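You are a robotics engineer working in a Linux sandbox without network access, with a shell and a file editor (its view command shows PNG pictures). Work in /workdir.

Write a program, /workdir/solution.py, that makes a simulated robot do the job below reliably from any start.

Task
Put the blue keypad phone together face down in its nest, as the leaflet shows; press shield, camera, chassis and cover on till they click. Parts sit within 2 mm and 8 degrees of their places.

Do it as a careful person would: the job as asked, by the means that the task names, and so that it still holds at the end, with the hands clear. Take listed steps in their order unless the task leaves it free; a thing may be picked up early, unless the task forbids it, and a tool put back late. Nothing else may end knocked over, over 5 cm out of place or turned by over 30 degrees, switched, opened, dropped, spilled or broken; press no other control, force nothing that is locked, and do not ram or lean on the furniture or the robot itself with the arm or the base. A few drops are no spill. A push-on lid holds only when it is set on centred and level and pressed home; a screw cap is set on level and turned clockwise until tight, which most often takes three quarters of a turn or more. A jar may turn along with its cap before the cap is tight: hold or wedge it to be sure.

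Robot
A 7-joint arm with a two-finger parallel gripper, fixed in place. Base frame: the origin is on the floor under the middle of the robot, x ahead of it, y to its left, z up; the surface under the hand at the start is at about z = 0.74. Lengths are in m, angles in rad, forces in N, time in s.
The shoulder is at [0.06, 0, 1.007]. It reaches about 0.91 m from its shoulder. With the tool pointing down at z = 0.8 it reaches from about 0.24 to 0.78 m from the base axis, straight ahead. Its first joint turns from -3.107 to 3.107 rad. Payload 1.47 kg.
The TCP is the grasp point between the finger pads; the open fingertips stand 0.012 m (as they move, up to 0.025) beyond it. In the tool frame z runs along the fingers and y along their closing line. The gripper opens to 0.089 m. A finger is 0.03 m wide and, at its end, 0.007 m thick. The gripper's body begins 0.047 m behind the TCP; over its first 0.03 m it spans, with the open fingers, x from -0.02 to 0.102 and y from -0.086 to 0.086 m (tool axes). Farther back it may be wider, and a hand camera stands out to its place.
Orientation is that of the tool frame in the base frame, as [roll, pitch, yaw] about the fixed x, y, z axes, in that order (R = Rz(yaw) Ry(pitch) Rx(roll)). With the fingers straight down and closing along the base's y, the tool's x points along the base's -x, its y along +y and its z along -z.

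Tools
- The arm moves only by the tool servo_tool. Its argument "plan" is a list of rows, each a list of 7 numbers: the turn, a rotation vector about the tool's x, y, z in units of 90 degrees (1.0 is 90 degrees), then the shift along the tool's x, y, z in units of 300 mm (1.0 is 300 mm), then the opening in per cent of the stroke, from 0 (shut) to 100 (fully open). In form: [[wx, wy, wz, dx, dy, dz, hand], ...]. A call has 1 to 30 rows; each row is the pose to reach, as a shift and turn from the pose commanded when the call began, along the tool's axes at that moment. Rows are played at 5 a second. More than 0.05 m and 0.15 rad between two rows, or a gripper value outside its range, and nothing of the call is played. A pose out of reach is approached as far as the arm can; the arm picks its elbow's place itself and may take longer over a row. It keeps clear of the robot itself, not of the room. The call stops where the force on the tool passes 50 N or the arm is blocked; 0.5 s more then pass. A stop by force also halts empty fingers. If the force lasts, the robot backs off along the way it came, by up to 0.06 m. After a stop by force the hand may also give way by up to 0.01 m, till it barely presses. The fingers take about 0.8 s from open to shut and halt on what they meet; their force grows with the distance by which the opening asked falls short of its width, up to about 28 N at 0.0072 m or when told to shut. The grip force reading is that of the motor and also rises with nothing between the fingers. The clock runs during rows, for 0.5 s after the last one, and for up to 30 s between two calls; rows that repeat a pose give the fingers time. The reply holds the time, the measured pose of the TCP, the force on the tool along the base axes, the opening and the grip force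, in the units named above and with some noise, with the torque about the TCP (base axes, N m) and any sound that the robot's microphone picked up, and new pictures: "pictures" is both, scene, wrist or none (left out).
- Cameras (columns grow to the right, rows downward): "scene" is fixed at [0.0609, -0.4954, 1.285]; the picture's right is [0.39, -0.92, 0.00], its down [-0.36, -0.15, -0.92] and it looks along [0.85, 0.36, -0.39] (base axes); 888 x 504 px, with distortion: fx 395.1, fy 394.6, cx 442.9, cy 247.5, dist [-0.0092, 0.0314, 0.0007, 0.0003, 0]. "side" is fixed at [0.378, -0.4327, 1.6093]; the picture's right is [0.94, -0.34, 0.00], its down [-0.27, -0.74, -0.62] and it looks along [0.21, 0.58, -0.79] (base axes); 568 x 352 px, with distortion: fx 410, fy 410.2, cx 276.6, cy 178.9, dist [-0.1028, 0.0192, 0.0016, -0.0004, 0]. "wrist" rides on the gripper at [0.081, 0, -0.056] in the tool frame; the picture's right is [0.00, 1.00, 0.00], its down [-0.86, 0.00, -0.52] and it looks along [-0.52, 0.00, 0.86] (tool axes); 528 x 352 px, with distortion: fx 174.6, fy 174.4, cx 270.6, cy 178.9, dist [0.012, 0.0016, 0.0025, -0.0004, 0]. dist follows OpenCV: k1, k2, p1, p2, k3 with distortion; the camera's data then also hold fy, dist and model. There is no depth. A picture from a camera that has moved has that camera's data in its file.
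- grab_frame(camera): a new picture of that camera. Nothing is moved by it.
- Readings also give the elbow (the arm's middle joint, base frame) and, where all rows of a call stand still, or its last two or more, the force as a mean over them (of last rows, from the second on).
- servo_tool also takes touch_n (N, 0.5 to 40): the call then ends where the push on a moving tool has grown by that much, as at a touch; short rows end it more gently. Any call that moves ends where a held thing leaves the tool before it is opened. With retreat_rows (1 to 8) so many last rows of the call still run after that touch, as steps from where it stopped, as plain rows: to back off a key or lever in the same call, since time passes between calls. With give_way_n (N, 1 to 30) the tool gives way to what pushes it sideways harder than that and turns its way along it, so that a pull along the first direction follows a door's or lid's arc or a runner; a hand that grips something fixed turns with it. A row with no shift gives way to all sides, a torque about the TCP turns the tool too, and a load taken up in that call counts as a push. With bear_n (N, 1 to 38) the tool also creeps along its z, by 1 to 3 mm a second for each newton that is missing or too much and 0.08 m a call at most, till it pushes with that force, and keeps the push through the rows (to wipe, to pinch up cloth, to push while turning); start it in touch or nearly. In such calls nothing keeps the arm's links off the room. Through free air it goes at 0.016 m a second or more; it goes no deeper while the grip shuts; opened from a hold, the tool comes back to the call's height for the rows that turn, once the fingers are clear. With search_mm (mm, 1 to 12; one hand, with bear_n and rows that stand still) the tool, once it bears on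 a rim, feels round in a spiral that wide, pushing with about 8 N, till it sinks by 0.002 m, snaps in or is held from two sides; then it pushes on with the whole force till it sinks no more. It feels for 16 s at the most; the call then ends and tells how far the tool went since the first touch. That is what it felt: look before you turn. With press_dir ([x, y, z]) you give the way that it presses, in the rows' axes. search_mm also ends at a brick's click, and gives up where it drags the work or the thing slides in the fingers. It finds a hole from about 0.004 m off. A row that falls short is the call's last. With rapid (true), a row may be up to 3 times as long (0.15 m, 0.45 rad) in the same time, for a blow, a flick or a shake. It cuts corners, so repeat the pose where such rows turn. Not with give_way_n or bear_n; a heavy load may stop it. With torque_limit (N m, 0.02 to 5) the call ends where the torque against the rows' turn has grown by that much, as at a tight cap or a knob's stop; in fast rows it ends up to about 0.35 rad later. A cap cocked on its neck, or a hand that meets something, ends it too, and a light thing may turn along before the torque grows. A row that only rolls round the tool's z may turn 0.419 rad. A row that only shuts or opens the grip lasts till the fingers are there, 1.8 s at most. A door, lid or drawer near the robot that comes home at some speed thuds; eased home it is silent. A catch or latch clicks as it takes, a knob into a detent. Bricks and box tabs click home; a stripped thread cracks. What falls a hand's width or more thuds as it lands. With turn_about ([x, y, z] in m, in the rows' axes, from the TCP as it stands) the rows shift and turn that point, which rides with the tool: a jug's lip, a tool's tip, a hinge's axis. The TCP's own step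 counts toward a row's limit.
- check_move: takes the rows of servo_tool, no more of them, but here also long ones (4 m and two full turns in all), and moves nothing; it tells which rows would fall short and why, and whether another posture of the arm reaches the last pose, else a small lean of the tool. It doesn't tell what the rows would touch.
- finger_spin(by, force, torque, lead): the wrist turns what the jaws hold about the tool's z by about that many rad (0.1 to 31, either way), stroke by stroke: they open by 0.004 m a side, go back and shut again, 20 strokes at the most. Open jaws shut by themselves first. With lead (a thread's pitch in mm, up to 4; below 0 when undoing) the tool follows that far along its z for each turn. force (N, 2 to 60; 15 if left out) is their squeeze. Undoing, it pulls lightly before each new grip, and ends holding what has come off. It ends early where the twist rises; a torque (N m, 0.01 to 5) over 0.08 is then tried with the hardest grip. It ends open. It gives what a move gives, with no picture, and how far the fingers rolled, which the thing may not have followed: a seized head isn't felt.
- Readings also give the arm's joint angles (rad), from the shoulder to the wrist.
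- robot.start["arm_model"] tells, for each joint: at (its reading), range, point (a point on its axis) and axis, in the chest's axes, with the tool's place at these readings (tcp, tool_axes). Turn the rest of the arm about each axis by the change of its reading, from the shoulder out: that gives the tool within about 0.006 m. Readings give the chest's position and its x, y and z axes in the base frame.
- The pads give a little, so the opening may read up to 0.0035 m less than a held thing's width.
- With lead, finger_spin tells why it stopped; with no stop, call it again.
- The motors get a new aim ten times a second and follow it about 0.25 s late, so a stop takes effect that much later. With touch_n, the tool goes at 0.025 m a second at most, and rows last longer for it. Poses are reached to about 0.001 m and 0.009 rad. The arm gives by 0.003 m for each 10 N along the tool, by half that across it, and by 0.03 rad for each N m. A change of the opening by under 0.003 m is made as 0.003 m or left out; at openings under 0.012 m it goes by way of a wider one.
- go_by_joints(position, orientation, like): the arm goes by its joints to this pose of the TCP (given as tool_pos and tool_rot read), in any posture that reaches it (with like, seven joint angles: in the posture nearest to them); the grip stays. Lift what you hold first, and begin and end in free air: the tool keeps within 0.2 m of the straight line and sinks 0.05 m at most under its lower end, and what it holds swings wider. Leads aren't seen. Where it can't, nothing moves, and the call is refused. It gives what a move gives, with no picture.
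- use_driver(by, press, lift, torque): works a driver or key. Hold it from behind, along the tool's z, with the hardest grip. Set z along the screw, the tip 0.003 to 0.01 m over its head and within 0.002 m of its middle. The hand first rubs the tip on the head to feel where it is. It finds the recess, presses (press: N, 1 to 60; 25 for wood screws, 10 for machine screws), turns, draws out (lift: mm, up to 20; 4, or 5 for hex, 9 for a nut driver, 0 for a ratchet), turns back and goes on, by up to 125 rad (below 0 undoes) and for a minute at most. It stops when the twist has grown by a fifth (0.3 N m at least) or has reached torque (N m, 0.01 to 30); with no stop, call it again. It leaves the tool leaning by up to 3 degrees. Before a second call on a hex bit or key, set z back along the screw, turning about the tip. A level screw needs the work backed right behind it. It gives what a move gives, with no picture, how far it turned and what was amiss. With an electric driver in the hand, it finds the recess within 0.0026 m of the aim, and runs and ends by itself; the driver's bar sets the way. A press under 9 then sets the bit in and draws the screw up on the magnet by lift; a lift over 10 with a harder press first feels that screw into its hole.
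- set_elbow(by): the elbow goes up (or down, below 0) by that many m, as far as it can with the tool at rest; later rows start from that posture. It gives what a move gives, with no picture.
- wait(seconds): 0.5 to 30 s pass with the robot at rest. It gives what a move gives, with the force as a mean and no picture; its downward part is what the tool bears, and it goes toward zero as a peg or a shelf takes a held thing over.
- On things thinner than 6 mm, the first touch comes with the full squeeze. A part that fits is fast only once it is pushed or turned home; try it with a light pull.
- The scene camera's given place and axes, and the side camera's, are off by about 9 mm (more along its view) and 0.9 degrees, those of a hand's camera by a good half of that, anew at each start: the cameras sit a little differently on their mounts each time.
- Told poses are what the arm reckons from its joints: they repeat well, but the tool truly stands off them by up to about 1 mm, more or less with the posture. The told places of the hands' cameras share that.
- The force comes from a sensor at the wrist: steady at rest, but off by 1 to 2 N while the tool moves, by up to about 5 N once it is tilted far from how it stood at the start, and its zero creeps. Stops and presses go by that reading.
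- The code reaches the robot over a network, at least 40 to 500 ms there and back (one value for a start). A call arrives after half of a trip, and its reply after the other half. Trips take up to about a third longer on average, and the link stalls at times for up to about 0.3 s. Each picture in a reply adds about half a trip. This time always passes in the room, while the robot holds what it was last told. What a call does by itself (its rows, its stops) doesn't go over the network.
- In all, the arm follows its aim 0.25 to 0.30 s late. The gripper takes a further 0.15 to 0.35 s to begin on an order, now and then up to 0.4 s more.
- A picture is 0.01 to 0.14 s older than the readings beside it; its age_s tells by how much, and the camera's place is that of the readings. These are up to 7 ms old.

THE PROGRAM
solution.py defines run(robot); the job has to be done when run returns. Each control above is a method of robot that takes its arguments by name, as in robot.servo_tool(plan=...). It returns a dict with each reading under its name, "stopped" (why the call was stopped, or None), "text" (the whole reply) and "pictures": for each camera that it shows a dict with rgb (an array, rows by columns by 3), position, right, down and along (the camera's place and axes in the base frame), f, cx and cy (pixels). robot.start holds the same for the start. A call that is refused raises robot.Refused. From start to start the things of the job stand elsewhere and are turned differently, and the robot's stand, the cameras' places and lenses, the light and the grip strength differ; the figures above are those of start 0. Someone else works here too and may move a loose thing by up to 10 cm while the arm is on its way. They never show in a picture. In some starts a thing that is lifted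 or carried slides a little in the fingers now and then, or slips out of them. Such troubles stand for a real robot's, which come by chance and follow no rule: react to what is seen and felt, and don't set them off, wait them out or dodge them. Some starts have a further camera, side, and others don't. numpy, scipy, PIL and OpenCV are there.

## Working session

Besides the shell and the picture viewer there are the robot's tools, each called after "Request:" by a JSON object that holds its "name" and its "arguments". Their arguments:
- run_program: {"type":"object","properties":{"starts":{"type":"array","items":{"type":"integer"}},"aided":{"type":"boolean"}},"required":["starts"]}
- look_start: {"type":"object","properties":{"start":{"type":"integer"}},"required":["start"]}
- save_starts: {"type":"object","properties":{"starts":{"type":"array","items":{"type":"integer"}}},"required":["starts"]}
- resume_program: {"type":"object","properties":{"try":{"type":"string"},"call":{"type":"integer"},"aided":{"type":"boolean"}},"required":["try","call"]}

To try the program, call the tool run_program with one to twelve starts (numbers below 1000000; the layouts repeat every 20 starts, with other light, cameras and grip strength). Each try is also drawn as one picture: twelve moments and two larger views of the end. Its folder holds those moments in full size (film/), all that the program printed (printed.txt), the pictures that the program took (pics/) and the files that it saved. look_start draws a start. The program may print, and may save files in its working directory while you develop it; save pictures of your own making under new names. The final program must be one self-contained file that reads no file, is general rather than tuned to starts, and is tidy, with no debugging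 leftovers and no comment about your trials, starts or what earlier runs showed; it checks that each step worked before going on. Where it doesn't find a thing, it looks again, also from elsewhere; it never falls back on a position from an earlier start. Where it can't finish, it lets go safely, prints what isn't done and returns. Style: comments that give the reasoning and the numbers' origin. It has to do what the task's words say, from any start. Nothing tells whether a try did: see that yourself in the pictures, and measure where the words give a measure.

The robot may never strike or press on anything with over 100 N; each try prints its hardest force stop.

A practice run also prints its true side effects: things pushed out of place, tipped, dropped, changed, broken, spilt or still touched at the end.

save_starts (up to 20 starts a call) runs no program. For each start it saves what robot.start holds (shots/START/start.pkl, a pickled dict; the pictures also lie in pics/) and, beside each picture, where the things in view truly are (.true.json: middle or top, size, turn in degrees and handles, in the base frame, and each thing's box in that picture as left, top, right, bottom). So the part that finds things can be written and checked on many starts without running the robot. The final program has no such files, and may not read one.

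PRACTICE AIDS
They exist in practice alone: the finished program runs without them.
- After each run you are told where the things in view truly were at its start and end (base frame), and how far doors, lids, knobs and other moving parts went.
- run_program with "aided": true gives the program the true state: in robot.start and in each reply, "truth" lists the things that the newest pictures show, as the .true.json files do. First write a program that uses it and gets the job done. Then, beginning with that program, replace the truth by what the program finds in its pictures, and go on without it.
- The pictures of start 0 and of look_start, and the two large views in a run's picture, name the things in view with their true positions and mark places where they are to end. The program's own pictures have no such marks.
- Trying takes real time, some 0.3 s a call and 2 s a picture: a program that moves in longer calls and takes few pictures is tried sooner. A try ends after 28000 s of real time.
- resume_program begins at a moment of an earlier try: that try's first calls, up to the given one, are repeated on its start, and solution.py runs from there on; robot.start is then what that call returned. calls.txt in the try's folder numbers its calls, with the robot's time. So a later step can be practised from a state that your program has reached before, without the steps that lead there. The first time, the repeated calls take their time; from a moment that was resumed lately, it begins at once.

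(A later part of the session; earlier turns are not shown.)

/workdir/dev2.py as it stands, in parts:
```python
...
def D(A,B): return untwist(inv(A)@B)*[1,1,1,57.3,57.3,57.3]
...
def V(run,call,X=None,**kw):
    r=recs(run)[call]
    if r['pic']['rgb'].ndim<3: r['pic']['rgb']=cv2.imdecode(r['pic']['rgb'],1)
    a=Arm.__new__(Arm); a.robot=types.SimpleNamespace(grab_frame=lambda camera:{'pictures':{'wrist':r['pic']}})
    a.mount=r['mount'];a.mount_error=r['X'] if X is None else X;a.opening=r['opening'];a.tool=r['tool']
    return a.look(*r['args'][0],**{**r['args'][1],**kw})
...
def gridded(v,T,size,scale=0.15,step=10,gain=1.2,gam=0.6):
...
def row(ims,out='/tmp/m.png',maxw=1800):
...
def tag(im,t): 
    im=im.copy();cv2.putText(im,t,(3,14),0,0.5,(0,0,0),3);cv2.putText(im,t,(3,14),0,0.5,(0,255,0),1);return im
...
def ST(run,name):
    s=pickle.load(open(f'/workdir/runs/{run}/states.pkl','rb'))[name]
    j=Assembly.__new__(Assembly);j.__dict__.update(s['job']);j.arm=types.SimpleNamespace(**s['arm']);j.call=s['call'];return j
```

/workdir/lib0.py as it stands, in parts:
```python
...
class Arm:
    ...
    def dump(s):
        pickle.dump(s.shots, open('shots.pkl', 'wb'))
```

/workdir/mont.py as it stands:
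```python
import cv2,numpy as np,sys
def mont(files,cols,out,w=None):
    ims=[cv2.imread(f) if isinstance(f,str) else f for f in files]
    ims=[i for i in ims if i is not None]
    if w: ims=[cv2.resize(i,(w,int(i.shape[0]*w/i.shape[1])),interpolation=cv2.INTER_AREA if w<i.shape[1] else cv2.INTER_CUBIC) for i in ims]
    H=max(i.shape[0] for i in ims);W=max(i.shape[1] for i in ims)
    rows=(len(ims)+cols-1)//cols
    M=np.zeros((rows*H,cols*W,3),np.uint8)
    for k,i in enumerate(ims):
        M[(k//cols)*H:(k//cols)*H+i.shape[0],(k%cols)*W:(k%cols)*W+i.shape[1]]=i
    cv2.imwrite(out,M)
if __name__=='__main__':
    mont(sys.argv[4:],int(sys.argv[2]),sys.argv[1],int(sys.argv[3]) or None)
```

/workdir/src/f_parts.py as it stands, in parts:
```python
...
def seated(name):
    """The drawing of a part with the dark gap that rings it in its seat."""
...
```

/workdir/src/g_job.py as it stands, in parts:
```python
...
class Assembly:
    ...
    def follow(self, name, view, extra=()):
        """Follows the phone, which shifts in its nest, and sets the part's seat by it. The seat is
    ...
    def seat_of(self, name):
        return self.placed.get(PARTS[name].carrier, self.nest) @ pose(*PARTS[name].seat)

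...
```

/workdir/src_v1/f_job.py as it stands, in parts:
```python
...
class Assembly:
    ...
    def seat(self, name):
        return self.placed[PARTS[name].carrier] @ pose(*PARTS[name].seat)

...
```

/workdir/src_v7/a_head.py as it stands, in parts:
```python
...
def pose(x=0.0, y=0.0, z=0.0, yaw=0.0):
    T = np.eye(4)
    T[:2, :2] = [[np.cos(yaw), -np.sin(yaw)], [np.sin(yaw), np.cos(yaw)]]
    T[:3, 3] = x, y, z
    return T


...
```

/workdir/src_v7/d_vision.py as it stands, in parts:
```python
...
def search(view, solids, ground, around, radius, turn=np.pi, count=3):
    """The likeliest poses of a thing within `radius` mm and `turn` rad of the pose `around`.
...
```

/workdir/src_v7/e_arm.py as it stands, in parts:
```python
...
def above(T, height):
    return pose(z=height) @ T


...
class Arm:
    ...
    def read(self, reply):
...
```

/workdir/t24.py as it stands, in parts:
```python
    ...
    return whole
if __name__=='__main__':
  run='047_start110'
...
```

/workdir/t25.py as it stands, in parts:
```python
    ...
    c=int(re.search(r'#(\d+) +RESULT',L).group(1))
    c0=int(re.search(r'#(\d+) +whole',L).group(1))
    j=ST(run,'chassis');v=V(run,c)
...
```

Request:
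{"name": "run_program", "arguments": {"starts": [120,121,122,123,124,125,126,127,128,129,132,139], "aided": true}}

```text
start 120: the program ran to its end; ended at 1124 s after 533 calls; force stops 0; side effects: none; picture: runs/049_start120/film.png
truly, at the start (base frame, m): blue front shell middle [0.614, 0.213, 0.756], turned -86.0 degrees; white number pad middle [0.716, -0.116, 0.755], turned -106.0 degrees; green menu pad middle [0.591, -0.007, 0.755], turned -106.0 degrees; long green board middle [0.601, 0.388, 0.754], turned -86.0 degrees; small screen module middle [0.737, -0.044, 0.754], turned -106.0 degrees; black earpiece middle [0.662, -0.024, 0.754], turned -106.0 degrees; white torch module middle [0.633, -0.126, 0.755], turned -106.0 degrees; coin motor middle [0.619, -0.176, 0.755], turned -106.0 degrees; ringer speaker middle [0.571, -0.079, 0.755], turned -106.0 degrees; yellow sim card middle [0.551, -0.148, 0.753], turned -106.0 degrees; small grey battery middle [0.746, 0.23, 0.756], turned -86.0 degrees; steel board shield middle [0.695, -0.19, 0.755], turned -106.0 degrees; square camera middle [0.648, -0.075, 0.755], turned -106.0 degrees; rear chassis middle [0.607, 0.3, 0.757], turned -86.0 degrees; blue battery cover middle [0.736, 0.36, 0.756], turned 4.0 degrees; module rest middle [0.646, -0.101, 0.746], turned -106.0 degrees
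truly, at the end (base frame, m): blue front shell middle [0.639, 0.097, 0.757], turned -90.0 degrees; white number pad middle [0.605, 0.097, 0.756], turned -90.0 degrees; green menu pad middle [0.633, 0.097, 0.756], turned -90.0 degrees; long green board middle [0.639, 0.097, 0.76], turned -90.0 degrees; small screen module middle [0.664, 0.097, 0.757], turned -90.0 degrees; black earpiece middle [0.69, 0.097, 0.757], turned -90.0 degrees; white torch module middle [0.685, 0.081, 0.762], turned -90.0 degrees; coin motor middle [0.685, 0.112, 0.761], turned -90.0 degrees; ringer speaker middle [0.592, 0.097, 0.762], turned -90.0 degrees; yellow sim card middle [0.629, 0.096, 0.76], turned -90.0 degrees; small grey battery middle [0.63, 0.097, 0.765], turned -90.0 degrees; steel board shield middle [0.666, 0.096, 0.761], turned -90.0 degrees; square camera middle [0.686, 0.096, 0.762], turned -90.0 degrees; rear chassis middle [0.639, 0.097, 0.761], turned -90.0 degrees; blue battery cover middle [0.639, 0.097, 0.766], turned -90.0 degrees; module rest middle [0.646, -0.101, 0.746], turned -106.0 degrees

start 121: the program ran to its end; ended at 1098 s after 507 calls; force stops 0; side effects: none; picture: runs/049_start121/film.png
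truly, at the start (base frame, m): blue front shell middle [0.33, 0.544, 0.756], turned -52.0 degrees; white number pad middle [0.716, 0.377, 0.755], turned -52.0 degrees; green menu pad middle [0.554, 0.341, 0.755], turned -52.0 degrees; long green board middle [0.221, 0.682, 0.754], turned -52.0 degrees; small screen module middle [0.67, 0.437, 0.754], turned -52.0 degrees; black earpiece middle [0.61, 0.388, 0.754], turned -52.0 degrees; white torch module middle [0.675, 0.304, 0.755], turned -52.0 degrees; coin motor middle [0.707, 0.263, 0.755], turned -52.0 degrees; ringer speaker middle [0.6, 0.282, 0.755], turned -52.0 degrees; yellow sim card middle [0.644, 0.225, 0.753], turned -52.0 degrees; small grey battery middle [0.429, 0.633, 0.756], turned -52.0 degrees; steel board shield middle [0.763, 0.316, 0.755], turned -52.0 degrees; square camera middle [0.643, 0.346, 0.755], turned -52.0 degrees; rear chassis middle [0.275, 0.613, 0.757], turned -52.0 degrees; blue battery cover middle [0.348, 0.735, 0.756], turned 38.0 degrees
truly, at the end (base frame, m): blue front shell middle [0.489, 0.485, 0.757], turned -45.0 degrees; white number pad middle [0.465, 0.461, 0.756], turned -45.0 degrees; green menu pad middle [0.485, 0.481, 0.756], turned -45.0 degrees; long green board middle [0.489, 0.485, 0.76], turned -45.0 degrees; small screen module middle [0.507, 0.502, 0.757], turned -45.0 degrees; black earpiece middle [0.525, 0.521, 0.757], turned -45.0 degrees; white torch module middle [0.533, 0.507, 0.762], turned -45.0 degrees; coin motor middle [0.511, 0.528, 0.761], turned -46.0 degrees; ringer speaker middle [0.456, 0.452, 0.762], turned -45.0 degrees; yellow sim card middle [0.482, 0.478, 0.76], turned -45.0 degrees; small grey battery middle [0.483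, 0.479, 0.765], turned -45.0 degrees; steel board shield middle [0.508, 0.504, 0.761], turned -45.0 degrees; square camera middle [0.522, 0.518, 0.762], turned -45.0 degrees; rear chassis middle [0.489, 0.485, 0.761], turned -45.0 degrees; blue battery cover middle [0.489, 0.485, 0.766], turned -45.0 degrees; module rest middle [0.662, 0.329, 0.746], turned -53.0 degrees

start 122: the program ran to its end; ended at 1033 s after 494 calls; force stops 0; side effects: none; picture: runs/049_start122/film.png
truly, at the start (base frame, m): blue front shell middle [0.5, 0.221, 0.756], turned -81.0 degrees; white number pad middle [0.707, -0.095, 0.755], turned -78.0 degrees; green menu pad middle [0.546, -0.057, 0.755], turned -78.0 degrees; long green board middle [0.473, 0.395, 0.754], turned -81.0 degrees; small screen module middle [0.692, -0.021, 0.754], turned -78.0 degrees; black earpiece middle [0.617, -0.039, 0.754], turned -78.0 degrees; white torch module middle [0.639, -0.143, 0.755], turned -78.0 degrees; coin motor middle [0.649, -0.194, 0.755], turned -78.0 degrees; ringer speaker middle [0.561, -0.13, 0.755], turned -78.0 degrees; yellow sim card middle [0.576, -0.201, 0.753], turned -78.0 degrees; small grey battery middle [0.63, 0.249, 0.756], turned -81.0 degrees; steel board shield middle [0.723, -0.17, 0.755], turned -78.0 degrees; square camera middle [0.628, -0.091, 0.755], turned -78.0 degrees; rear chassis middle [0.486, 0.308, 0.757], turned -81.0 degrees; blue battery cover middle [0.61, 0.377, 0.756], turned 9.0 degrees; module rest middle [0.638, -0.114, 0.746], turned -78.0 degrees
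truly, at the end (base frame, m): blue front shell middle [0.639, 0.097, 0.757], turned -90.0 degrees; white number pad middle [0.605, 0.097, 0.756], turned -90.0 degrees; green menu pad middle [0.633, 0.097, 0.756], turned -90.0 degrees; long green board middle [0.638, 0.096, 0.76], turned -90.0 degrees; small screen module middle [0.664, 0.097, 0.757], turned -90.0 degrees; black earpiece middle [0.69, 0.097, 0.757], turned -90.0 degrees; white torch module middle [0.685, 0.082, 0.762], turned -90.0 degrees; coin motor middle [0.685, 0.111, 0.761], turned -90.0 degrees; ringer speaker middle [0.592, 0.097, 0.762], turned -90.0 degrees; yellow sim card middle [0.63, 0.097, 0.76], turned -89.0 degrees; small grey battery middle [0.629, 0.097, 0.765], turned -90.0 degrees; steel board shield middle [0.665, 0.097, 0.761], turned -89.0 degrees; square camera middle [0.685, 0.097, 0.762], turned -89.0 degrees; rear chassis middle [0.639, 0.097, 0.761], turned -90.0 degrees; blue battery cover middle [0.639, 0.097, 0.766], turned -90.0 degrees; module rest middle [0.638, -0.114, 0.746], turned -78.0 degrees

start 123: the program ran to its end; ended at 1030 s after 514 calls; force stops 0; side effects: none; picture: runs/049_start123/film.png
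truly, at the start (base frame, m): blue front shell middle [0.583, 0.22, 0.756], turned -90.0 degrees; white number pad middle [0.729, -0.087, 0.755], turned -77.0 degrees; green menu pad middle [0.567, -0.053, 0.755], turned -77.0 degrees; long green board middle [0.583, 0.396, 0.754], turned -90.0 degrees; small screen module middle [0.712, -0.014, 0.754], turned -77.0 degrees; ringer speaker middle [0.584, -0.126, 0.755], turned -77.0 degrees; yellow sim card middle [0.6, -0.196, 0.753], turned -77.0 degrees; small grey battery middle [0.716, 0.228, 0.756], turned -90.0 degrees; steel board shield middle [0.746, -0.162, 0.755], turned -77.0 degrees; rear chassis middle [0.583, 0.308, 0.757], turned -90.0 degrees; blue battery cover middle [0.716, 0.358, 0.756], turned 0.0 degrees; module rest middle [0.66, -0.108, 0.746], turned -77.0 degrees; ribbed rest middle [0.659, -0.403, 0.745], turned -90.0 degrees
truly, at the end (base frame, m): blue front shell middle [0.639, 0.097, 0.757], turned -90.0 degrees; white number pad middle [0.605, 0.097, 0.756], turned -90.0 degrees; green menu pad middle [0.633, 0.097, 0.756], turned -90.0 degrees; long green board middle [0.639, 0.097, 0.76], turned -90.0 degrees; small screen module middle [0.664, 0.097, 0.757], turned -90.0 degrees; ringer speaker middle [0.592, 0.096, 0.762], turned -90.0 degrees; yellow sim card middle [0.629, 0.097, 0.76], turned -90.0 degrees; small grey battery middle [0.63, 0.097, 0.765], turned -90.0 degrees; steel board shield middle [0.666, 0.097, 0.761], turned -91.0 degrees; rear chassis middle [0.639, 0.097, 0.761], turned -90.0 degrees; blue battery cover middle [0.639, 0.097, 0.766], turned -90.0 degrees; module rest middle [0.66, -0.108, 0.746], turned -77.0 degrees; housing rest middle [0.638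, 0.308, 0.746], turned -90.0 degrees; leaflet middle [0.923, 0.172, 0.873], turned -87.0 degrees

start 124: the program ran to its end; ended at 1021 s after 535 calls; force stops 0; side effects: none; picture: runs/049_start124/film.png
truly, at the start (base frame, m): blue front shell middle [0.282, 0.555, 0.756], turned -42.0 degrees; white number pad middle [0.58, 0.466, 0.755], turned -26.0 degrees; green menu pad middle [0.452, 0.361, 0.755], turned -26.0 degrees; long green board middle [0.152, 0.673, 0.754], turned -42.0 degrees; small screen module middle [0.513, 0.499, 0.754], turned -26.0 degrees; black earpiece middle [0.481, 0.428, 0.754], turned -26.0 degrees; white torch module middle [0.577, 0.382, 0.755], turned -26.0 degrees; coin motor middle [0.623, 0.36, 0.755], turned -26.0 degrees; ringer speaker middle [0.52, 0.329, 0.755], turned -26.0 degrees; yellow sim card middle [0.584, 0.297, 0.753], turned -26.0 degrees; small grey battery middle [0.366, 0.658, 0.756], turned -42.0 degrees; steel board shield middle [0.65, 0.432, 0.755], turned -26.0 degrees; square camera middle [0.529, 0.405, 0.755], turned -26.0 degrees; rear chassis middle [0.217, 0.614, 0.757], turned -42.0 degrees; blue battery cover middle [0.269, 0.746, 0.756], turned 48.0 degrees; housing rest middle [0.254, 0.654, 0.746], turned -42.0 degrees
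truly, at the end (base frame, m): blue front shell middle [0.418, 0.556, 0.757], turned -45.0 degrees; white number pad middle [0.395, 0.532, 0.756], turned -45.0 degrees; green menu pad middle [0.415, 0.552, 0.756], turned -45.0 degrees; long green board middle [0.418, 0.555, 0.76], turned -45.0 degrees; small screen module middle [0.436, 0.573, 0.757], turned -45.0 degrees; ringer speaker middle [0.386, 0.523, 0.762], turned -45.0 degrees; yellow sim card middle [0.412, 0.549, 0.76], turned -45.0 degrees; small grey battery middle [0.412, 0.549, 0.765], turned -45.0 degrees; steel board shield middle [0.437, 0.575, 0.761], turned -46.0 degrees; rear chassis middle [0.418, 0.556, 0.761], turned -45.0 degrees; blue battery cover middle [0.418, 0.556, 0.766], turned -45.0 degrees; module rest middle [0.554, 0.399, 0.746], turned -26.0 degrees; housing rest middle [0.254, 0.654, 0.746], turned -42.0 degrees; leaflet middle [0.602, 0.744, 0.873], turned -47.0 degrees

start 125: the program ran to its end; ended at 1214 s after 517 calls; force stops 0; side effects: none; picture: runs/049_start125/film.png
truly, at the start (base frame, m): blue front shell middle [0.566, 0.183, 0.756], turned -96.0 degrees; white number pad middle [0.753, -0.127, 0.755], turned -90.0 degrees; green menu pad middle [0.603, -0.057, 0.755], turned -90.0 degrees; long green board middle [0.584, 0.358, 0.754], turned -96.0 degrees; small screen module middle [0.753, -0.052, 0.754], turned -90.0 degrees; black earpiece middle [0.676, -0.054, 0.754], turned -90.0 degrees; white torch module middle [0.675, -0.16, 0.755], turned -90.0 degrees; coin motor middle [0.675, -0.212, 0.755], turned -90.0 degrees; ringer speaker middle [0.603, -0.132, 0.755], turned -90.0 degrees; yellow sim card middle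 [0.602, -0.204, 0.753], turned -90.0 degrees; small grey battery middle [0.699, 0.177, 0.756], turned -96.0 degrees; steel board shield middle [0.752, -0.204, 0.755], turned -90.0 degrees; square camera middle [0.676, -0.107, 0.755], turned -90.0 degrees; rear chassis middle [0.575, 0.27, 0.757], turned -96.0 degrees; blue battery cover middle [0.713, 0.306, 0.756], turned -6.0 degrees; module rest middle [0.681, -0.132, 0.746], turned -90.0 degrees
truly, at the end (base frame, m): blue front shell middle [0.639, 0.047, 0.757], turned -90.0 degrees; white number pad middle [0.605, 0.047, 0.756], turned -90.0 degrees; green menu pad middle [0.633, 0.047, 0.756], turned -90.0 degrees; long green board middle [0.639, 0.047, 0.76], turned -90.0 degrees; small screen module middle [0.664, 0.047, 0.757], turned -91.0 degrees; black earpiece middle [0.69, 0.047, 0.757], turned -90.0 degrees; white torch module middle [0.685, 0.032, 0.762], turned -90.0 degrees; coin motor middle [0.685, 0.062, 0.761], turned -89.0 degrees; ringer speaker middle [0.592, 0.047, 0.762], turned -90.0 degrees; yellow sim card middle [0.629, 0.047, 0.76], turned -90.0 degrees; small grey battery middle [0.63, 0.046, 0.765], turned -90.0 degrees; steel board shield middle [0.666, 0.047, 0.761], turned -89.0 degrees; square camera middle [0.686, 0.047, 0.762], turned -90.0 degrees; rear chassis middle [0.639, 0.047, 0.761], turned -90.0 degrees; blue battery cover middle [0.639, 0.047, 0.766], turned -90.0 degrees; module rest middle [0.68, -0.132, 0.746], turned -90.0 degrees

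start 126: the program ran to its end; ended at 989 s after 530 calls; force stops 0; side effects: none; picture: runs/049_start126/film.png
truly, at the start (base frame, m): blue front shell middle [0.263, 0.562, 0.756], turned -65.0 degrees; white number pad middle [0.614, 0.436, 0.755], turned -36.0 degrees; green menu pad middle [0.47, 0.354, 0.755], turned -36.0 degrees; long green board middle [0.19, 0.722, 0.754], turned -65.0 degrees; small screen module middle [0.553, 0.479, 0.754], turned -36.0 degrees; ringer speaker middle [0.531, 0.311, 0.755], turned -36.0 degrees; yellow sim card middle [0.59, 0.269, 0.753], turned -36.0 degrees; small grey battery middle [0.381, 0.625, 0.756], turned -65.0 degrees; steel board shield middle [0.677, 0.391, 0.755], turned -36.0 degrees; rear chassis middle [0.227, 0.642, 0.757], turned -65.0 degrees; blue battery cover middle [0.327, 0.743, 0.756], turned 25.0 degrees; housing rest middle [0.277, 0.665, 0.746], turned -65.0 degrees
truly, at the end (base frame, m): blue front shell middle [0.454, 0.52, 0.757], turned -45.0 degrees; white number pad middle [0.43, 0.496, 0.756], turned -45.0 degrees; green menu pad middle [0.45, 0.516, 0.756], turned -45.0 degrees; long green board middle [0.454, 0.52, 0.76], turned -45.0 degrees; small screen module middle [0.471, 0.538, 0.757], turned -45.0 degrees; ringer speaker middle [0.421, 0.487, 0.762], turned -45.0 degrees; yellow sim card middle [0.447, 0.514, 0.76], turned -45.0 degrees; small grey battery middle [0.448, 0.513, 0.765], turned -44.0 degrees; steel board shield middle [0.473, 0.539, 0.761], turned -44.0 degrees; rear chassis middle [0.454, 0.52, 0.761], turned -45.0 degrees; blue battery cover middle [0.454, 0.52, 0.766], turned -45.0 degrees; module rest middle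 [0.576, 0.374, 0.746], turned -36.0 degrees; housing rest middle [0.277, 0.665, 0.746], turned -65.0 degrees; leaflet middle [0.596, 0.78, 0.873], turned -44.0 degrees

start 127: the program ran to its end; ended at 1361 s after 603 calls; force stops 0; side effects: none; picture: runs/049_start127/film.png
truly, at the start (base frame, m): blue front shell middle [0.412, 0.55, 0.756], turned -38.0 degrees; white number pad middle [0.73, 0.337, 0.755], turned -56.0 degrees; green menu pad middle [0.567, 0.312, 0.755], turned -56.0 degrees; long green board middle [0.272, 0.658, 0.754], turned -38.0 degrees; small screen module middle [0.689, 0.399, 0.754], turned -56.0 degrees; white torch module middle [0.685, 0.267, 0.755], turned -56.0 degrees; coin motor middle [0.714, 0.224, 0.755], turned -56.0 degrees; ringer speaker middle [0.609, 0.25, 0.755], turned -56.0 degrees; yellow sim card middle [0.649, 0.19, 0.753], turned -56.0 degrees; small grey battery middle [0.487, 0.66, 0.756], turned -38.0 degrees; steel board shield middle [0.773, 0.273, 0.755], turned -56.0 degrees; rear chassis middle [0.342, 0.604, 0.757], turned -38.0 degrees; blue battery cover middle [0.384, 0.74, 0.756], turned 52.0 degrees
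truly, at the end (base frame, m): blue front shell middle [0.524, 0.45, 0.757], turned -45.0 degrees; white number pad middle [0.5, 0.427, 0.756], turned -45.0 degrees; green menu pad middle [0.52, 0.446, 0.756], turned -45.0 degrees; long green board middle [0.524, 0.45, 0.76], turned -45.0 degrees; small screen module middle [0.542, 0.467, 0.757], turned -45.0 degrees; white torch module middle [0.568, 0.472, 0.762], turned -46.0 degrees; coin motor middle [0.547, 0.494, 0.761], turned -44.0 degrees; ringer speaker middle [0.491, 0.418, 0.762], turned -46.0 degrees; yellow sim card middle [0.518, 0.443, 0.76], turned -45.0 degrees; small grey battery middle [0.518, 0.444, 0.765], turned -45.0 degrees; steel board shield middle [0.543, 0.469, 0.761], turned -45.0 degrees; rear chassis middle [0.524, 0.45, 0.761], turned -45.0 degrees; blue battery cover middle [0.524, 0.45, 0.766], turned -46.0 degrees; module rest middle [0.673, 0.293, 0.746], turned -56.0 degrees; housing rest middle [0.376, 0.648, 0.746], turned -38.0 degrees; leaflet middle [0.732, 0.658, 0.873], turned -45.0 degrees
cover: the cover lies beside its seat; trying again

start 128: the program ran to its end; ended at 1139 s after 537 calls; force stops 0; side effects: none; picture: runs/049_start128/film.png
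truly, at the start (base frame, m): blue front shell middle [0.545, 0.129, 0.756], turned -95.0 degrees; white number pad middle [0.615, -0.21, 0.755], turned -102.0 degrees; green menu pad middle [0.483, -0.11, 0.755], turned -102.0 degrees; long green board middle [0.559, 0.305, 0.754], turned -95.0 degrees; small screen module middle [0.631, -0.137, 0.754], turned -102.0 degrees; black earpiece middle [0.555, -0.123, 0.754], turned -102.0 degrees; white torch module middle [0.533, -0.226, 0.755], turned -102.0 degrees; coin motor middle [0.522, -0.277, 0.755], turned -102.0 degrees; ringer speaker middle [0.468, -0.184, 0.755], turned -102.0 degrees; yellow sim card middle [0.453, -0.254, 0.753], turned -102.0 degrees; small grey battery middle [0.678, 0.127, 0.756], turned -95.0 degrees; steel board shield middle [0.599, -0.286, 0.755], turned -102.0 degrees; square camera middle [0.544, -0.175, 0.755], turned -102.0 degrees; rear chassis middle [0.552, 0.217, 0.757], turned -95.0 degrees; blue battery cover middle [0.689, 0.256, 0.756], turned -5.0 degrees; module rest middle [0.544, -0.2, 0.746], turned -102.0 degrees
truly, at the end (base frame, m): blue front shell middle [0.639, -0.003, 0.757], turned -90.0 degrees; white number pad middle [0.605, -0.003, 0.756], turned -90.0 degrees; green menu pad middle [0.633, -0.003, 0.756], turned -90.0 degrees; long green board middle [0.638, -0.003, 0.76], turned -90.0 degrees; small screen module middle [0.664, -0.003, 0.757], turned -90.0 degrees; white torch module middle [0.685, -0.018, 0.762], turned -90.0 degrees; coin motor middle [0.685, 0.012, 0.761], turned -90.0 degrees; ringer speaker middle [0.592, -0.003, 0.762], turned -90.0 degrees; yellow sim card middle [0.63, -0.004, 0.76], turned -90.0 degrees; steel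 board shield middle [0.665, -0.003, 0.761], turned -89.0 degrees; square camera middle [0.685, -0.003, 0.762], turned -90.0 degrees; rear chassis middle [0.639, -0.003, 0.761], turned -90.0 degrees; blue battery cover middle [0.639, -0.003, 0.766], turned -90.0 degrees; module rest middle [0.544, -0.2, 0.746], turned -102.0 degrees; housing rest middle [0.607, 0.213, 0.746], turned -95.0 degrees; leaflet middle [0.917, -0.102, 0.873], turned -92.0 degrees

start 129: the program ran to its end; ended at 1059 s after 522 calls; force stops 0; side effects: none; picture: runs/049_start129/film.png
truly, at the start (base frame, m): blue front shell middle [0.503, 0.007, 0.756], turned -83.0 degrees; white number pad middle [0.683, -0.311, 0.755], turned -82.0 degrees; green menu pad middle [0.525, -0.262, 0.755], turned -82.0 degrees; long green board middle [0.481, 0.182, 0.754], turned -83.0 degrees; small screen module middle [0.673, -0.237, 0.754], turned -82.0 degrees; black earpiece middle [0.597, -0.249, 0.754], turned -82.0 degrees; white torch module middle [0.611, -0.354, 0.755], turned -82.0 degrees; coin motor middle [0.618, -0.406, 0.755], turned -82.0 degrees; ringer speaker middle [0.535, -0.336, 0.755], turned -82.0 degrees; yellow sim card middle [0.545, -0.408, 0.753], turned -82.0 degrees; small grey battery middle [0.634, 0.032, 0.756], turned -83.0 degrees; steel board shield middle [0.693, -0.388, 0.755], turned -82.0 degrees; square camera middle [0.604, -0.302, 0.755], turned -82.0 degrees; rear chassis middle [0.492, 0.095, 0.757], turned -83.0 degrees; blue battery cover middle [0.618, 0.161, 0.756], turned 7.0 degrees; housing rest middle [0.547, 0.102, 0.746], turned -83.0 degrees
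truly, at the end (base frame, m): blue front shell middle [0.639, -0.104, 0.757], turned -90.0 degrees; white number pad middle [0.605, -0.103, 0.756], turned -90.0 degrees; green menu pad middle [0.633, -0.103, 0.756], turned -90.0 degrees; long green board middle [0.638, -0.103, 0.76], turned -90.0 degrees; small screen module middle [0.663, -0.104, 0.757], turned -90.0 degrees; ringer speaker middle [0.592, -0.104, 0.762], turned -90.0 degrees; yellow sim card middle [0.63, -0.103, 0.76], turned -90.0 degrees; small grey battery middle [0.629, -0.104, 0.765], turned -90.0 degrees; steel board shield middle [0.665, -0.103, 0.761], turned -90.0 degrees; rear chassis middle [0.639, -0.104, 0.761], turned -90.0 degrees; blue battery cover middle [0.639, -0.104, 0.766], turned -90.0 degrees; housing rest middle [0.547, 0.102, 0.746], turned -83.0 degrees; module rest middle [0.612, -0.326, 0.746], turned -82.0 degrees; leaflet middle [0.862, -0.205, 0.873], turned -90.0 degrees

start 132: the program ran to its end; ended at 1068 s after 548 calls; force stops 0; side effects: none; picture: runs/049_start132/film.png
truly, at the start (base frame, m): blue front shell middle [0.233, 0.596, 0.756], turned -37.0 degrees; white number pad middle [0.595, 0.397, 0.755], turned -63.0 degrees; green menu pad middle [0.43, 0.39, 0.755], turned -63.0 degrees; long green board middle [0.094, 0.703, 0.754], turned -37.0 degrees; small screen module middle [0.56, 0.464, 0.754], turned -63.0 degrees; black earpiece middle [0.493, 0.427, 0.754], turned -63.0 degrees; white torch module middle [0.542, 0.333, 0.755], turned -63.0 degrees; coin motor middle [0.566, 0.287, 0.755], turned -63.0 degrees; ringer speaker middle [0.464, 0.324, 0.755], turned -63.0 degrees; yellow sim card middle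 [0.497, 0.26, 0.753], turned -63.0 degrees; small grey battery middle [0.308, 0.706, 0.756], turned -37.0 degrees; steel board shield middle [0.63, 0.329, 0.755], turned -63.0 degrees; square camera middle [0.517, 0.38, 0.755], turned -63.0 degrees; rear chassis middle [0.163, 0.649, 0.757], turned -37.0 degrees; blue battery cover middle [0.205, 0.785, 0.756], turned 53.0 degrees; module rest middle [0.533, 0.36, 0.746], turned -63.0 degrees
truly, at the end (base frame, m): blue front shell middle [0.418, 0.555, 0.757], turned -45.0 degrees; white number pad middle [0.395, 0.532, 0.756], turned -45.0 degrees; green menu pad middle [0.414, 0.552, 0.756], turned -45.0 degrees; long green board middle [0.418, 0.555, 0.76], turned -45.0 degrees; small screen module middle [0.436, 0.573, 0.757], turned -45.0 degrees; ringer speaker middle [0.385, 0.523, 0.762], turned -45.0 degrees; yellow sim card middle [0.412, 0.55, 0.76], turned -45.0 degrees; small grey battery middle [0.412, 0.549, 0.765], turned -45.0 degrees; steel board shield middle [0.437, 0.575, 0.761], turned -46.0 degrees; rear chassis middle [0.418, 0.555, 0.761], turned -45.0 degrees; blue battery cover middle [0.418, 0.555, 0.766], turned -45.0 degrees; module rest middle [0.533, 0.36, 0.746], turned -63.0 degrees; housing rest middle [0.197, 0.693, 0.746], turned -37.0 degrees; leaflet middle [0.63, 0.724, 0.873], turned -50.0 degrees

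start 139: the program ran to its end; ended at 850 s after 439 calls; force stops 0; side effects: none; picture: runs/049_start139/film.png
truly, at the start (base frame, m): blue front shell middle [0.265, 0.547, 0.756], turned -61.0 degrees; white number pad middle [0.621, 0.41, 0.755], turned -45.0 degrees; green menu pad middle [0.466, 0.353, 0.755], turned -45.0 degrees; long green board middle [0.179, 0.7, 0.754], turned -61.0 degrees; small screen module middle [0.568, 0.463, 0.754], turned -45.0 degrees; white torch module middle [0.59, 0.332, 0.755], turned -45.0 degrees; coin motor middle [0.627, 0.296, 0.755], turned -45.0 degrees; ringer speaker middle [0.519, 0.3, 0.755], turned -45.0 degrees; yellow sim card middle [0.57, 0.25, 0.753], turned -45.0 degrees; small grey battery middle [0.377, 0.619, 0.756], turned -61.0 degrees; steel board shield middle [0.676, 0.356, 0.755], turned -45.0 degrees; rear chassis middle [0.222, 0.623, 0.757], turned -61.0 degrees; blue battery cover middle [0.313, 0.732, 0.756], turned 29.0 degrees; module rest middle [0.574, 0.356, 0.746], turned -45.0 degrees
truly, at the end (base frame, m): blue front shell middle [0.489, 0.555, 0.757], turned -45.0 degrees; white number pad middle [0.465, 0.532, 0.756], turned -45.0 degrees; green menu pad middle [0.485, 0.552, 0.756], turned -45.0 degrees; long green board middle [0.489, 0.555, 0.76], turned -45.0 degrees; small screen module middle [0.507, 0.574, 0.757], turned -45.0 degrees; white torch module middle [0.59, 0.332, 0.755], turned -45.0 degrees; coin motor middle [0.627, 0.296, 0.755], turned -45.0 degrees; ringer speaker middle [0.519, 0.3, 0.755], turned -45.0 degrees; yellow sim card middle [0.57, 0.25, 0.753], turned -45.0 degrees; small grey battery middle [0.377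, 0.619, 0.756], turned -61.0 degrees; steel board shield middle [0.508, 0.574, 0.761], turned -44.0 degrees; square camera middle [0.522, 0.589, 0.763], turned -28.0 degrees; rear chassis middle [0.222, 0.623, 0.757], turned -61.0 degrees; blue battery cover middle [0.313, 0.732, 0.756], turned 29.0 degrees; module rest middle [0.574, 0.356, 0.746], turned -45.0 degrees; leaflet middle [0.654, 0.721, 0.873], turned -44.0 degrees
Not done: the camera does not go home. Still to be fitted: camera, motor, torch, SIM, speaker, chassis, battery, cover
```

```bash
cd /workdir && python st.py 049 | cut -c1-420; awk '/INSTALL camera/{p=1} p' runs/049_start139/log.txt | grep -v "whole\|carrier\| score" | cut -c1-130 | head -64
```

```text
049_start120
049_start121 | camera:#261 !! ground -4.00
049_start122
049_start123
049_start124
049_start125 | battery:#468 !! rub [1.43 0.44 0. ] 0.44
049_start126
049_start127 | battery:#460 !! ground -4.00 | cover:#535 !! rub [-0.38 -0.15 0. ] 4.00 | cover:#545 !! rub [1.33 0.24 0. ] 3.99 | cover:#554 !! rub [-1.48 -0.76 0. ] 3.52 | cover:#564 !! rub [0.13 0.8 0. ] 3.19 | cover:#568 !! Hitch the cover lies beside its seat TRUE [525, 450]
049_start128 | battery:#493 !! rub [-0.07 -1.63 0. ] 0.44
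049_start129 | screen:#176 !! rub [ 1.47 -2.4 0. ] 3.11
049_start132
049_start139 | earpiece:#150 !! rub [-1.43 -1.36 0. ] -0.67 | camera:#303 !! rub [0.03 1.45 0. ] -11.51 | camera:#319 CLICK False | camera:#340 CLICK False | camera:#348 STOP stopped in row 4: the held thing left the tool; th | camera:#357 CLICK False | camera:#377 CLICK False | camera:#398 CLICK False | camera:#407 STOP stopped in row 4: the held thing left the tool; th | camera:#416 CLICK False | camera:#436 CLICK 
speaker    spot>=0.81 next<=0.46 close>=0.83 slant>=0.83 seat>=0.74 whole>=0.49 off 0.53/1.22 pat -0.13..0.25 
screen     spot>=0.85 next<=0.40 close>=0.86 slant>=0.81 seat>=0.57 whole>=0.81 off 0.44/2.69 pat -0.59..1.05 
earpiece   spot>=0.80 next<=0.56 close>=0.82 slant>=0.86 seat>=0.79 whole>=0.80 off 0.61/1.10 pat -0.37..0.66 
torch      spot>=0.83 next<=0.61 close>=0.81 slant>=0.85 seat>=0.87 whole>=0.53 off 0.40/0.88 pat -0.30..0.23 
camera     spot>=0.83 next<=0.67 close>=0.74 slant>=0.84 seat>=0.56 whole>=0.60 off 0.56/1.32 pat 0.96..1.55 [8, 8, 8, 8, 13, 13, 13, 13, 18, 18, 18, 38, 38, 38, 38, 38, 38, 38]
number pad spot>=0.83 next<=0.53 close>=0.86 slant>=0.91 seat>=0.94 whole>=0.69 off 0.59/0.75 pat -0.18..0.16 
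menu pad   spot>=0.64 next<=0.44 close>=0.62 slant>=0.63 seat>=0.92 whole>=0.61 off 0.34/0.70 pat -0.33..0.27 
motor      spot>=0.54 next<=0.51 close>=0.68 slant>=0.36 seat>=0.91 whole>=0.49 off 0.26/0.66 pat -0.31..0.08 
chassis    spot>=0.76 next<=0.35 close>=0.75 slant>=0.77 seat>=0.58 whole>=0.68 off 0.59/0.95 pat 0.95..1.45 [23, 23, 23, 23, 23, 28, 28, 28, 28, 28, 33]
battery    spot>=0.73 next<=0.55 close>=0.74 slant>=0.70 seat>=0.73 whole>=0.65 off 0.38/0.82 pat -0.33..1.32 
SIM        spot>=0.59 next<=0.30 close>=0.77 slant>=0.77 seat>=0.77 whole>=0.59 off 0.49/0.71 pat -0.14..0.26 
board      spot>=0.59 next<=0.39 close>=0.75 slant>=0.59 seat>=0.66 whole>=0.84 off 0.62/0.78 pat -0.33..0.22 
cover      spot>=0.69 next<=0.33 close>=0.56 slant>=0.55 seat>=0.45 whole>=0.65 off 1.74/4.44 pat 1.08..2.15 [18, 18, 18, 18, 18, 18, 23, 23, 23, 28, 28]
shield     spot>=0.65 next<=0.49 close>=0.62 slant>=0.71 seat>=0.79 whole>=0.61 off 0.27/0.57 pat 1.05..1.54 [18, 18, 18, 18, 18, 18, 23, 23, 23, 28, 28, 28]
shell      spot>=0.50 next<=0.42 close>=0.71 slant>=0.65 seat>=0.61 whole>=0.00 off 0.42/0.84 pat -0.13..0.62 
#276 #### INSTALL camera t=555 cpu=66 ['joint angles: [0.958, 1.134, -0.11, 0.824, 0.096, 1.1, 1.66]'] [-0. -0.  0.  0. -0.  0.]
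#276 grip camera 0.25 0 0.00
#278 grip camera 0.25 0 0.00
#280 == camera 0.74 [553.21 369.44 754.29 -47.64°] TRUE [552, 370] yaw -45.0 tilt 0 z [753, 758]
#280 grip camera 0.25 0 0.00
#282   located 0.82 0.89 [-0.08  0.03 -0.9  -0.    0.    1.84] TRUE [552, 370] yaw -45.0 tilt 0 z [753, 758]
#286   gripped 9.20 19.50 [-0.7  1.4  0. ] [ 0.39 -0.25 -0.32 -0.11]
#287   in grip TRUE [553, 369] yaw -48.0 tilt 0 z [753, 758] [553.44 369.19 754.29 -47.73°]
#293   hover [ 0.1  -0.05  6.8   0.01] [0.1 1.4 0.1]
#293   before release [522.98 588.54 767.33 -44.80°] 9.20 20.30
#298   RESULT 0.65 [ 0.31 -0.33 11.51] 1.32 TRUE [522, 588] yaw -42.0 tilt 0 z [761, 765]
#303   PAT 1.05 -0.14 [-0.3  1.3  1.8]
#303   !! rub [0.03 1.45 0.  ] -11.51
#307   RESULT 0.62 [-0.3  -0.02 -0.81] 0.36 TRUE [523, 589] yaw -54.0 tilt 0 z [761, 765]
#312   PAT 1.41 -0.14 [-0.1  1.1  1.8]
#313   press 8 -0.80 [-1.2 -0.2  7.1]
#314   press 13 -1.30 [-2.5 -2.5 12.3]
#315   press 18 -1.30 [-3.3 -2.6 17.7]
#316   press 23 -1.40 [-4.1 -4.5 22.6]
#317   press 28 -1.40 [-4.9 -4.2 27.2]
#318   press 33 -1.40 [-4.1 -4.9 31.7]
#319   press 38 -1.40 [-4.5 -5.  36.8]
#319   CLICK False
#322   RESULT 0.64 [-0.   -0.48 -0.18] 0.49 TRUE [521, 590] yaw -49.0 tilt 0 z [761, 765]
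#333   PAT 1.21 -0.14 [-0.6  0.8  1.8]
#334   press 8 -0.80 [-1.3  0.1  7.2]
#335   press 13 -1.10 [-3.5 -2.8 12.2]
#336   press 18 -1.20 [-4.2 -3.4 17.5]
#337   press 23 -1.20 [-4.6 -4.8 22.2]
#338   press 28 -1.20 [-5.4 -6.4 27.5]
#339   press 33 -1.20 [-4.7 -5.  31.8]
#340   press 38 -1.20 [-5.5 -5.8 36.5]
#340   CLICK False
#343   RESULT 0.60 [ 0.36 -0.65 -1.86] 0.80 TRUE [522, 589] yaw -59.0 tilt 0 z [761, 765]
#348 STOP stopped in row 4: the held thing left the tool; the commanded pose is now the measured one
#350   PAT 0.96 -0.14 [-0.5  0.7  1.4]
#351   press 8 -0.40 [-2.5 -1.7  7.1]
#352   press 13 -0.50 [-3.1 -3.1 12.3]
#353   press 18 -0.60 [-3.7 -3.1 17.4]
#354   press 23 -0.70 [-4.6 -5.3 22.8]
#355   press 28 -0.70 [-3.6 -4.  26.3]
#356   press 33 -0.80 [-6.1 -7.1 32.4]
#357   press 38 -0.80 [-5.5 -6.5 37.1]
#357   CLICK False
#360   RESULT 0.65 [ 0.11 -0.2  -3.91] 0.52 TRUE [522, 589] yaw -62.0 tilt 0 z [761, 765]
#370   PAT 1.22 -0.14 [-0.4  0.9  1.8]
#371   press 8 -1.30 [-2.4 -1.   7.6]
#372   press 13 -1.50 [-2.8 -1.1 12.4]
#373   press 18 -1.60 [-3.2 -3.2 17.5]
#374   press 23 -1.60 [-4.3 -4.9 23.2]
#375   press 28 -1.70 [-4.7 -4.6 27.8]
#376   press 33 -1.70 [-4.6 -5.1 31.9]
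#377   press 38 -1.70 [-4.8 -5.2 36.4]
#377   CLICK False
#380   RESULT 0.66 [ 0.36 -0.25 10.04] 1.22 TRUE [523, 588] yaw -59.0 tilt 0 z [761, 765]
#391   PAT 1.10 -0.14 [-0.3  1.2  1.7]
#392   press 8 -0.60 [-0.9  0.4  7. ]
#393   press 13 -1.00 [-2.6 -2.6 12.6]
#394   press 18 -1.10 [-3.2 -2.7 17.5]
#395   press 23 -1.10 [-4.6 -4.4 22.6]
#396   press 28 -1.10 [-5.1 -4.7 27.7]
#397   press 33 -1.10 [-4. -5. 32.]
#398   press 38 -1.10 [-5.1 -5.6 36.9]
#398   CLICK False
```

```bash
cd /workdir && awk '/INSTALL cover/{p=1} p' runs/049_start127/log.txt | grep -v "whole\|carrier\|press" | cut -c1-150 | head -44
```

```text
#481 #### INSTALL cover t=1067 cpu=103 ['joint angles: [0.827, 0.759, -0.075, 1.435, 0.063, 0.953, 1.525]'] [ 0.  0.  0. -0. -0.  0.]
#485 == cover 0.72 [384.45 739.99 753.17 52.19°] TRUE [384, 740] yaw 52.0 tilt 0 z [753, 759]
#485 grip cover 0.65 0 -0.50
#487   located 0.64 0.68 [ 0.    0.18 -0.66 -0.   -0.    0.04] TRUE [384, 740] yaw 52.0 tilt 0 z [753, 759]
#491   skew grip -75.87 56.00 15.70 [-0.4 -1.   4.6]
#494   swung [384.45 739.99 753.17 23.54°] [383.31 742.62 753.17 32.14°] TRUE [384, 741] yaw 35.0 tilt 1 z [752, 760]
#498 == cover 0.73 [384.51 741.25 753.17 34.59°] TRUE [384, 741] yaw 35.0 tilt 0 z [753, 759]
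#498 grip cover 0.55 0 -0.30
#500   located 0.69 0.67 [ 0.02  0.15 -0.67  0.   -0.    0.03] TRUE [384, 741] yaw 35.0 tilt 0 z [753, 759]
#504   skew grip -58.24 55.70 18.00 [-0.9 -0.1  3.1]
#507   swung [384.51 741.25 753.17 17.40°] [384.51 741.25 753.17 26.00°] TRUE [384, 742] yaw 24.0 tilt 0 z [753, 759]
#507 grip cover 0.75 0 0.00
#509 grip cover 0.75 0 0.00
#511 == cover 0.57 [384.57 742.26 753.17 23.66°] TRUE [384, 742] yaw 24.0 tilt 0 z [753, 759]
#511 grip cover 0.65 0 0.00
#513   located 0.68 0.69 [ 0.04  0.11 -0.98  0.    0.   -0.01] TRUE [384, 742] yaw 24.0 tilt 0 z [753, 759]
#517   gripped 54.10 19.00 [-0.3 -0.3  0.4] [-0.25  0.23  0.25 -0.  ]
#518   in grip TRUE [384, 742] yaw 24.0 tilt 0 z [753, 759] [384.76 742.34 753.17 23.71°]
#525   hover [ 0.11  0.02  5.82 -0.2 ] [-0.5  0.9  0.6]
#525   before release [524.81 450.40 768.97 -45.01°] 54.10 18.80
#530   score 0.57 [ 0.04  0.09  0.   -0.   -0.   -4.  ]
#530   RESULT 0.57 [ 0.04  0.09 -4.  ] 4.29 TRUE [525, 450] yaw -48.0 tilt 0 z [766, 771]
#535   PAT 2.28 0.16 [0.  0.5 2.2]
#535   !! rub [-0.38 -0.15  0.  ] 4.00
#539   score 0.55 [-0.2  -0.29  0.   -0.    0.   -3.99]
#539   RESULT 0.55 [-0.2  -0.29 -3.99] 4.44 TRUE [525, 450] yaw -48.0 tilt 0 z [766, 771]
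#545   PAT 2.27 0.16 [-0.2  0.3  2.5]
#545   !! rub [1.33 0.24 0.  ] 3.99
#549   score 0.58 [ 0.2   0.63  1.3   0.    0.   -3.52]
#549   RESULT 0.58 [ 0.2   0.63 -3.52] 3.94 TRUE [525, 450] yaw -48.0 tilt 0 z [766, 771]
#554   PAT 1.89 0.16 [-0.1 -0.1  2.7]
#554   !! rub [-1.48 -0.76  0.  ] 3.52
#558   score 0.55 [ 0.11 -0.15  0.   -0.    0.   -3.19]
#558   RESULT 0.55 [ 0.11 -0.15 -3.19] 3.49 TRUE [525, 450] yaw -47.0 tilt 0 z [766, 771]
#564   PAT 2.31 0.16 [0.  0.2 2.5]
#564   !! rub [0.13 0.8  0.  ] 3.19
#568   score 0.60 [-0.02  0.13  0.   -0.    0.   -2.64]
#568   RESULT 0.60 [-0.02  0.13 -2.64] 2.81 TRUE [525, 450] yaw -47.0 tilt 0 z [766, 771]
#568   !! Hitch the cover lies beside its seat TRUE [525, 450] yaw -47.0 tilt 0 z [766, 771]
#570 grip cover 0 0 0.00
#570 grip cover 0 0 0.00
#572 == cover 0.56 [524.97 450.71 763.18 -47.74°] TRUE [525, 450] yaw -47.0 tilt 0 z [766, 771]
#572 grip cover 0 0 0.00
#574   located 0.57 0.56 [ 0.08 -0.27  2.25  0.    0.    0.36] TRUE [525, 450] yaw -47.0 tilt 0 z [766, 771]
```

```bash
cd /workdir && cat > t26.py <<'E'
exec(open('dev2.py').read())
import re
def log(*a): pass
def cases(pats):
  for d in sorted(sum([glob.glob('runs/'+p) for p in pats],[])):
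    run=d[5:]
    L=open(d+'/log.txt').read()
    if 'INSTALL camera' not in L: continue
    L=L[L.index('INSTALL camera')+10:];L=L[:L.index('INSTALL')] if 'INSTALL' in L else L
    c0=int(re.search(r'#(\d+) +whole',L).group(1))
    for m in re.finditer(r'#(\d+) +RESULT.*TRUE \[(-?\d+), (-?\d+)\] yaw (\S+)',L):
        j=ST(run,'camera');j.seat=j.seat_of('camera');j.follow('camera',V(run,c0))
        v=V(run,int(m.group(1)));j.follow('camera',v,[(seated('camera'),above(j.seat,1.1))])
        tr=D(j.seat,pose(float(m.group(2)),float(m.group(3)),j.seat[2,3],np.radians(float(m.group(4)))))[[0,1,5]]
        yield run,int(m.group(1)),j,v,tr
if __name__=='__main__':
    C=list(cases(['049*','047*','038*']));pickle.dump(C,open('/tmp/cam.pkl','wb'))
    ims=[]
    for run,c,j,v,tr in C:
        if run[:3]!='049': continue
        ims.append(tag(gridded(v,above(j.seat,5.3),(18,18),0.075,0,gain=2.2,gam=0.7),'%s %d %s'%(run[-3:],c,tr.round(1))))
    row(ims,'v/b.png',1500)
E
python t26.py
```

```text
(no output)
```

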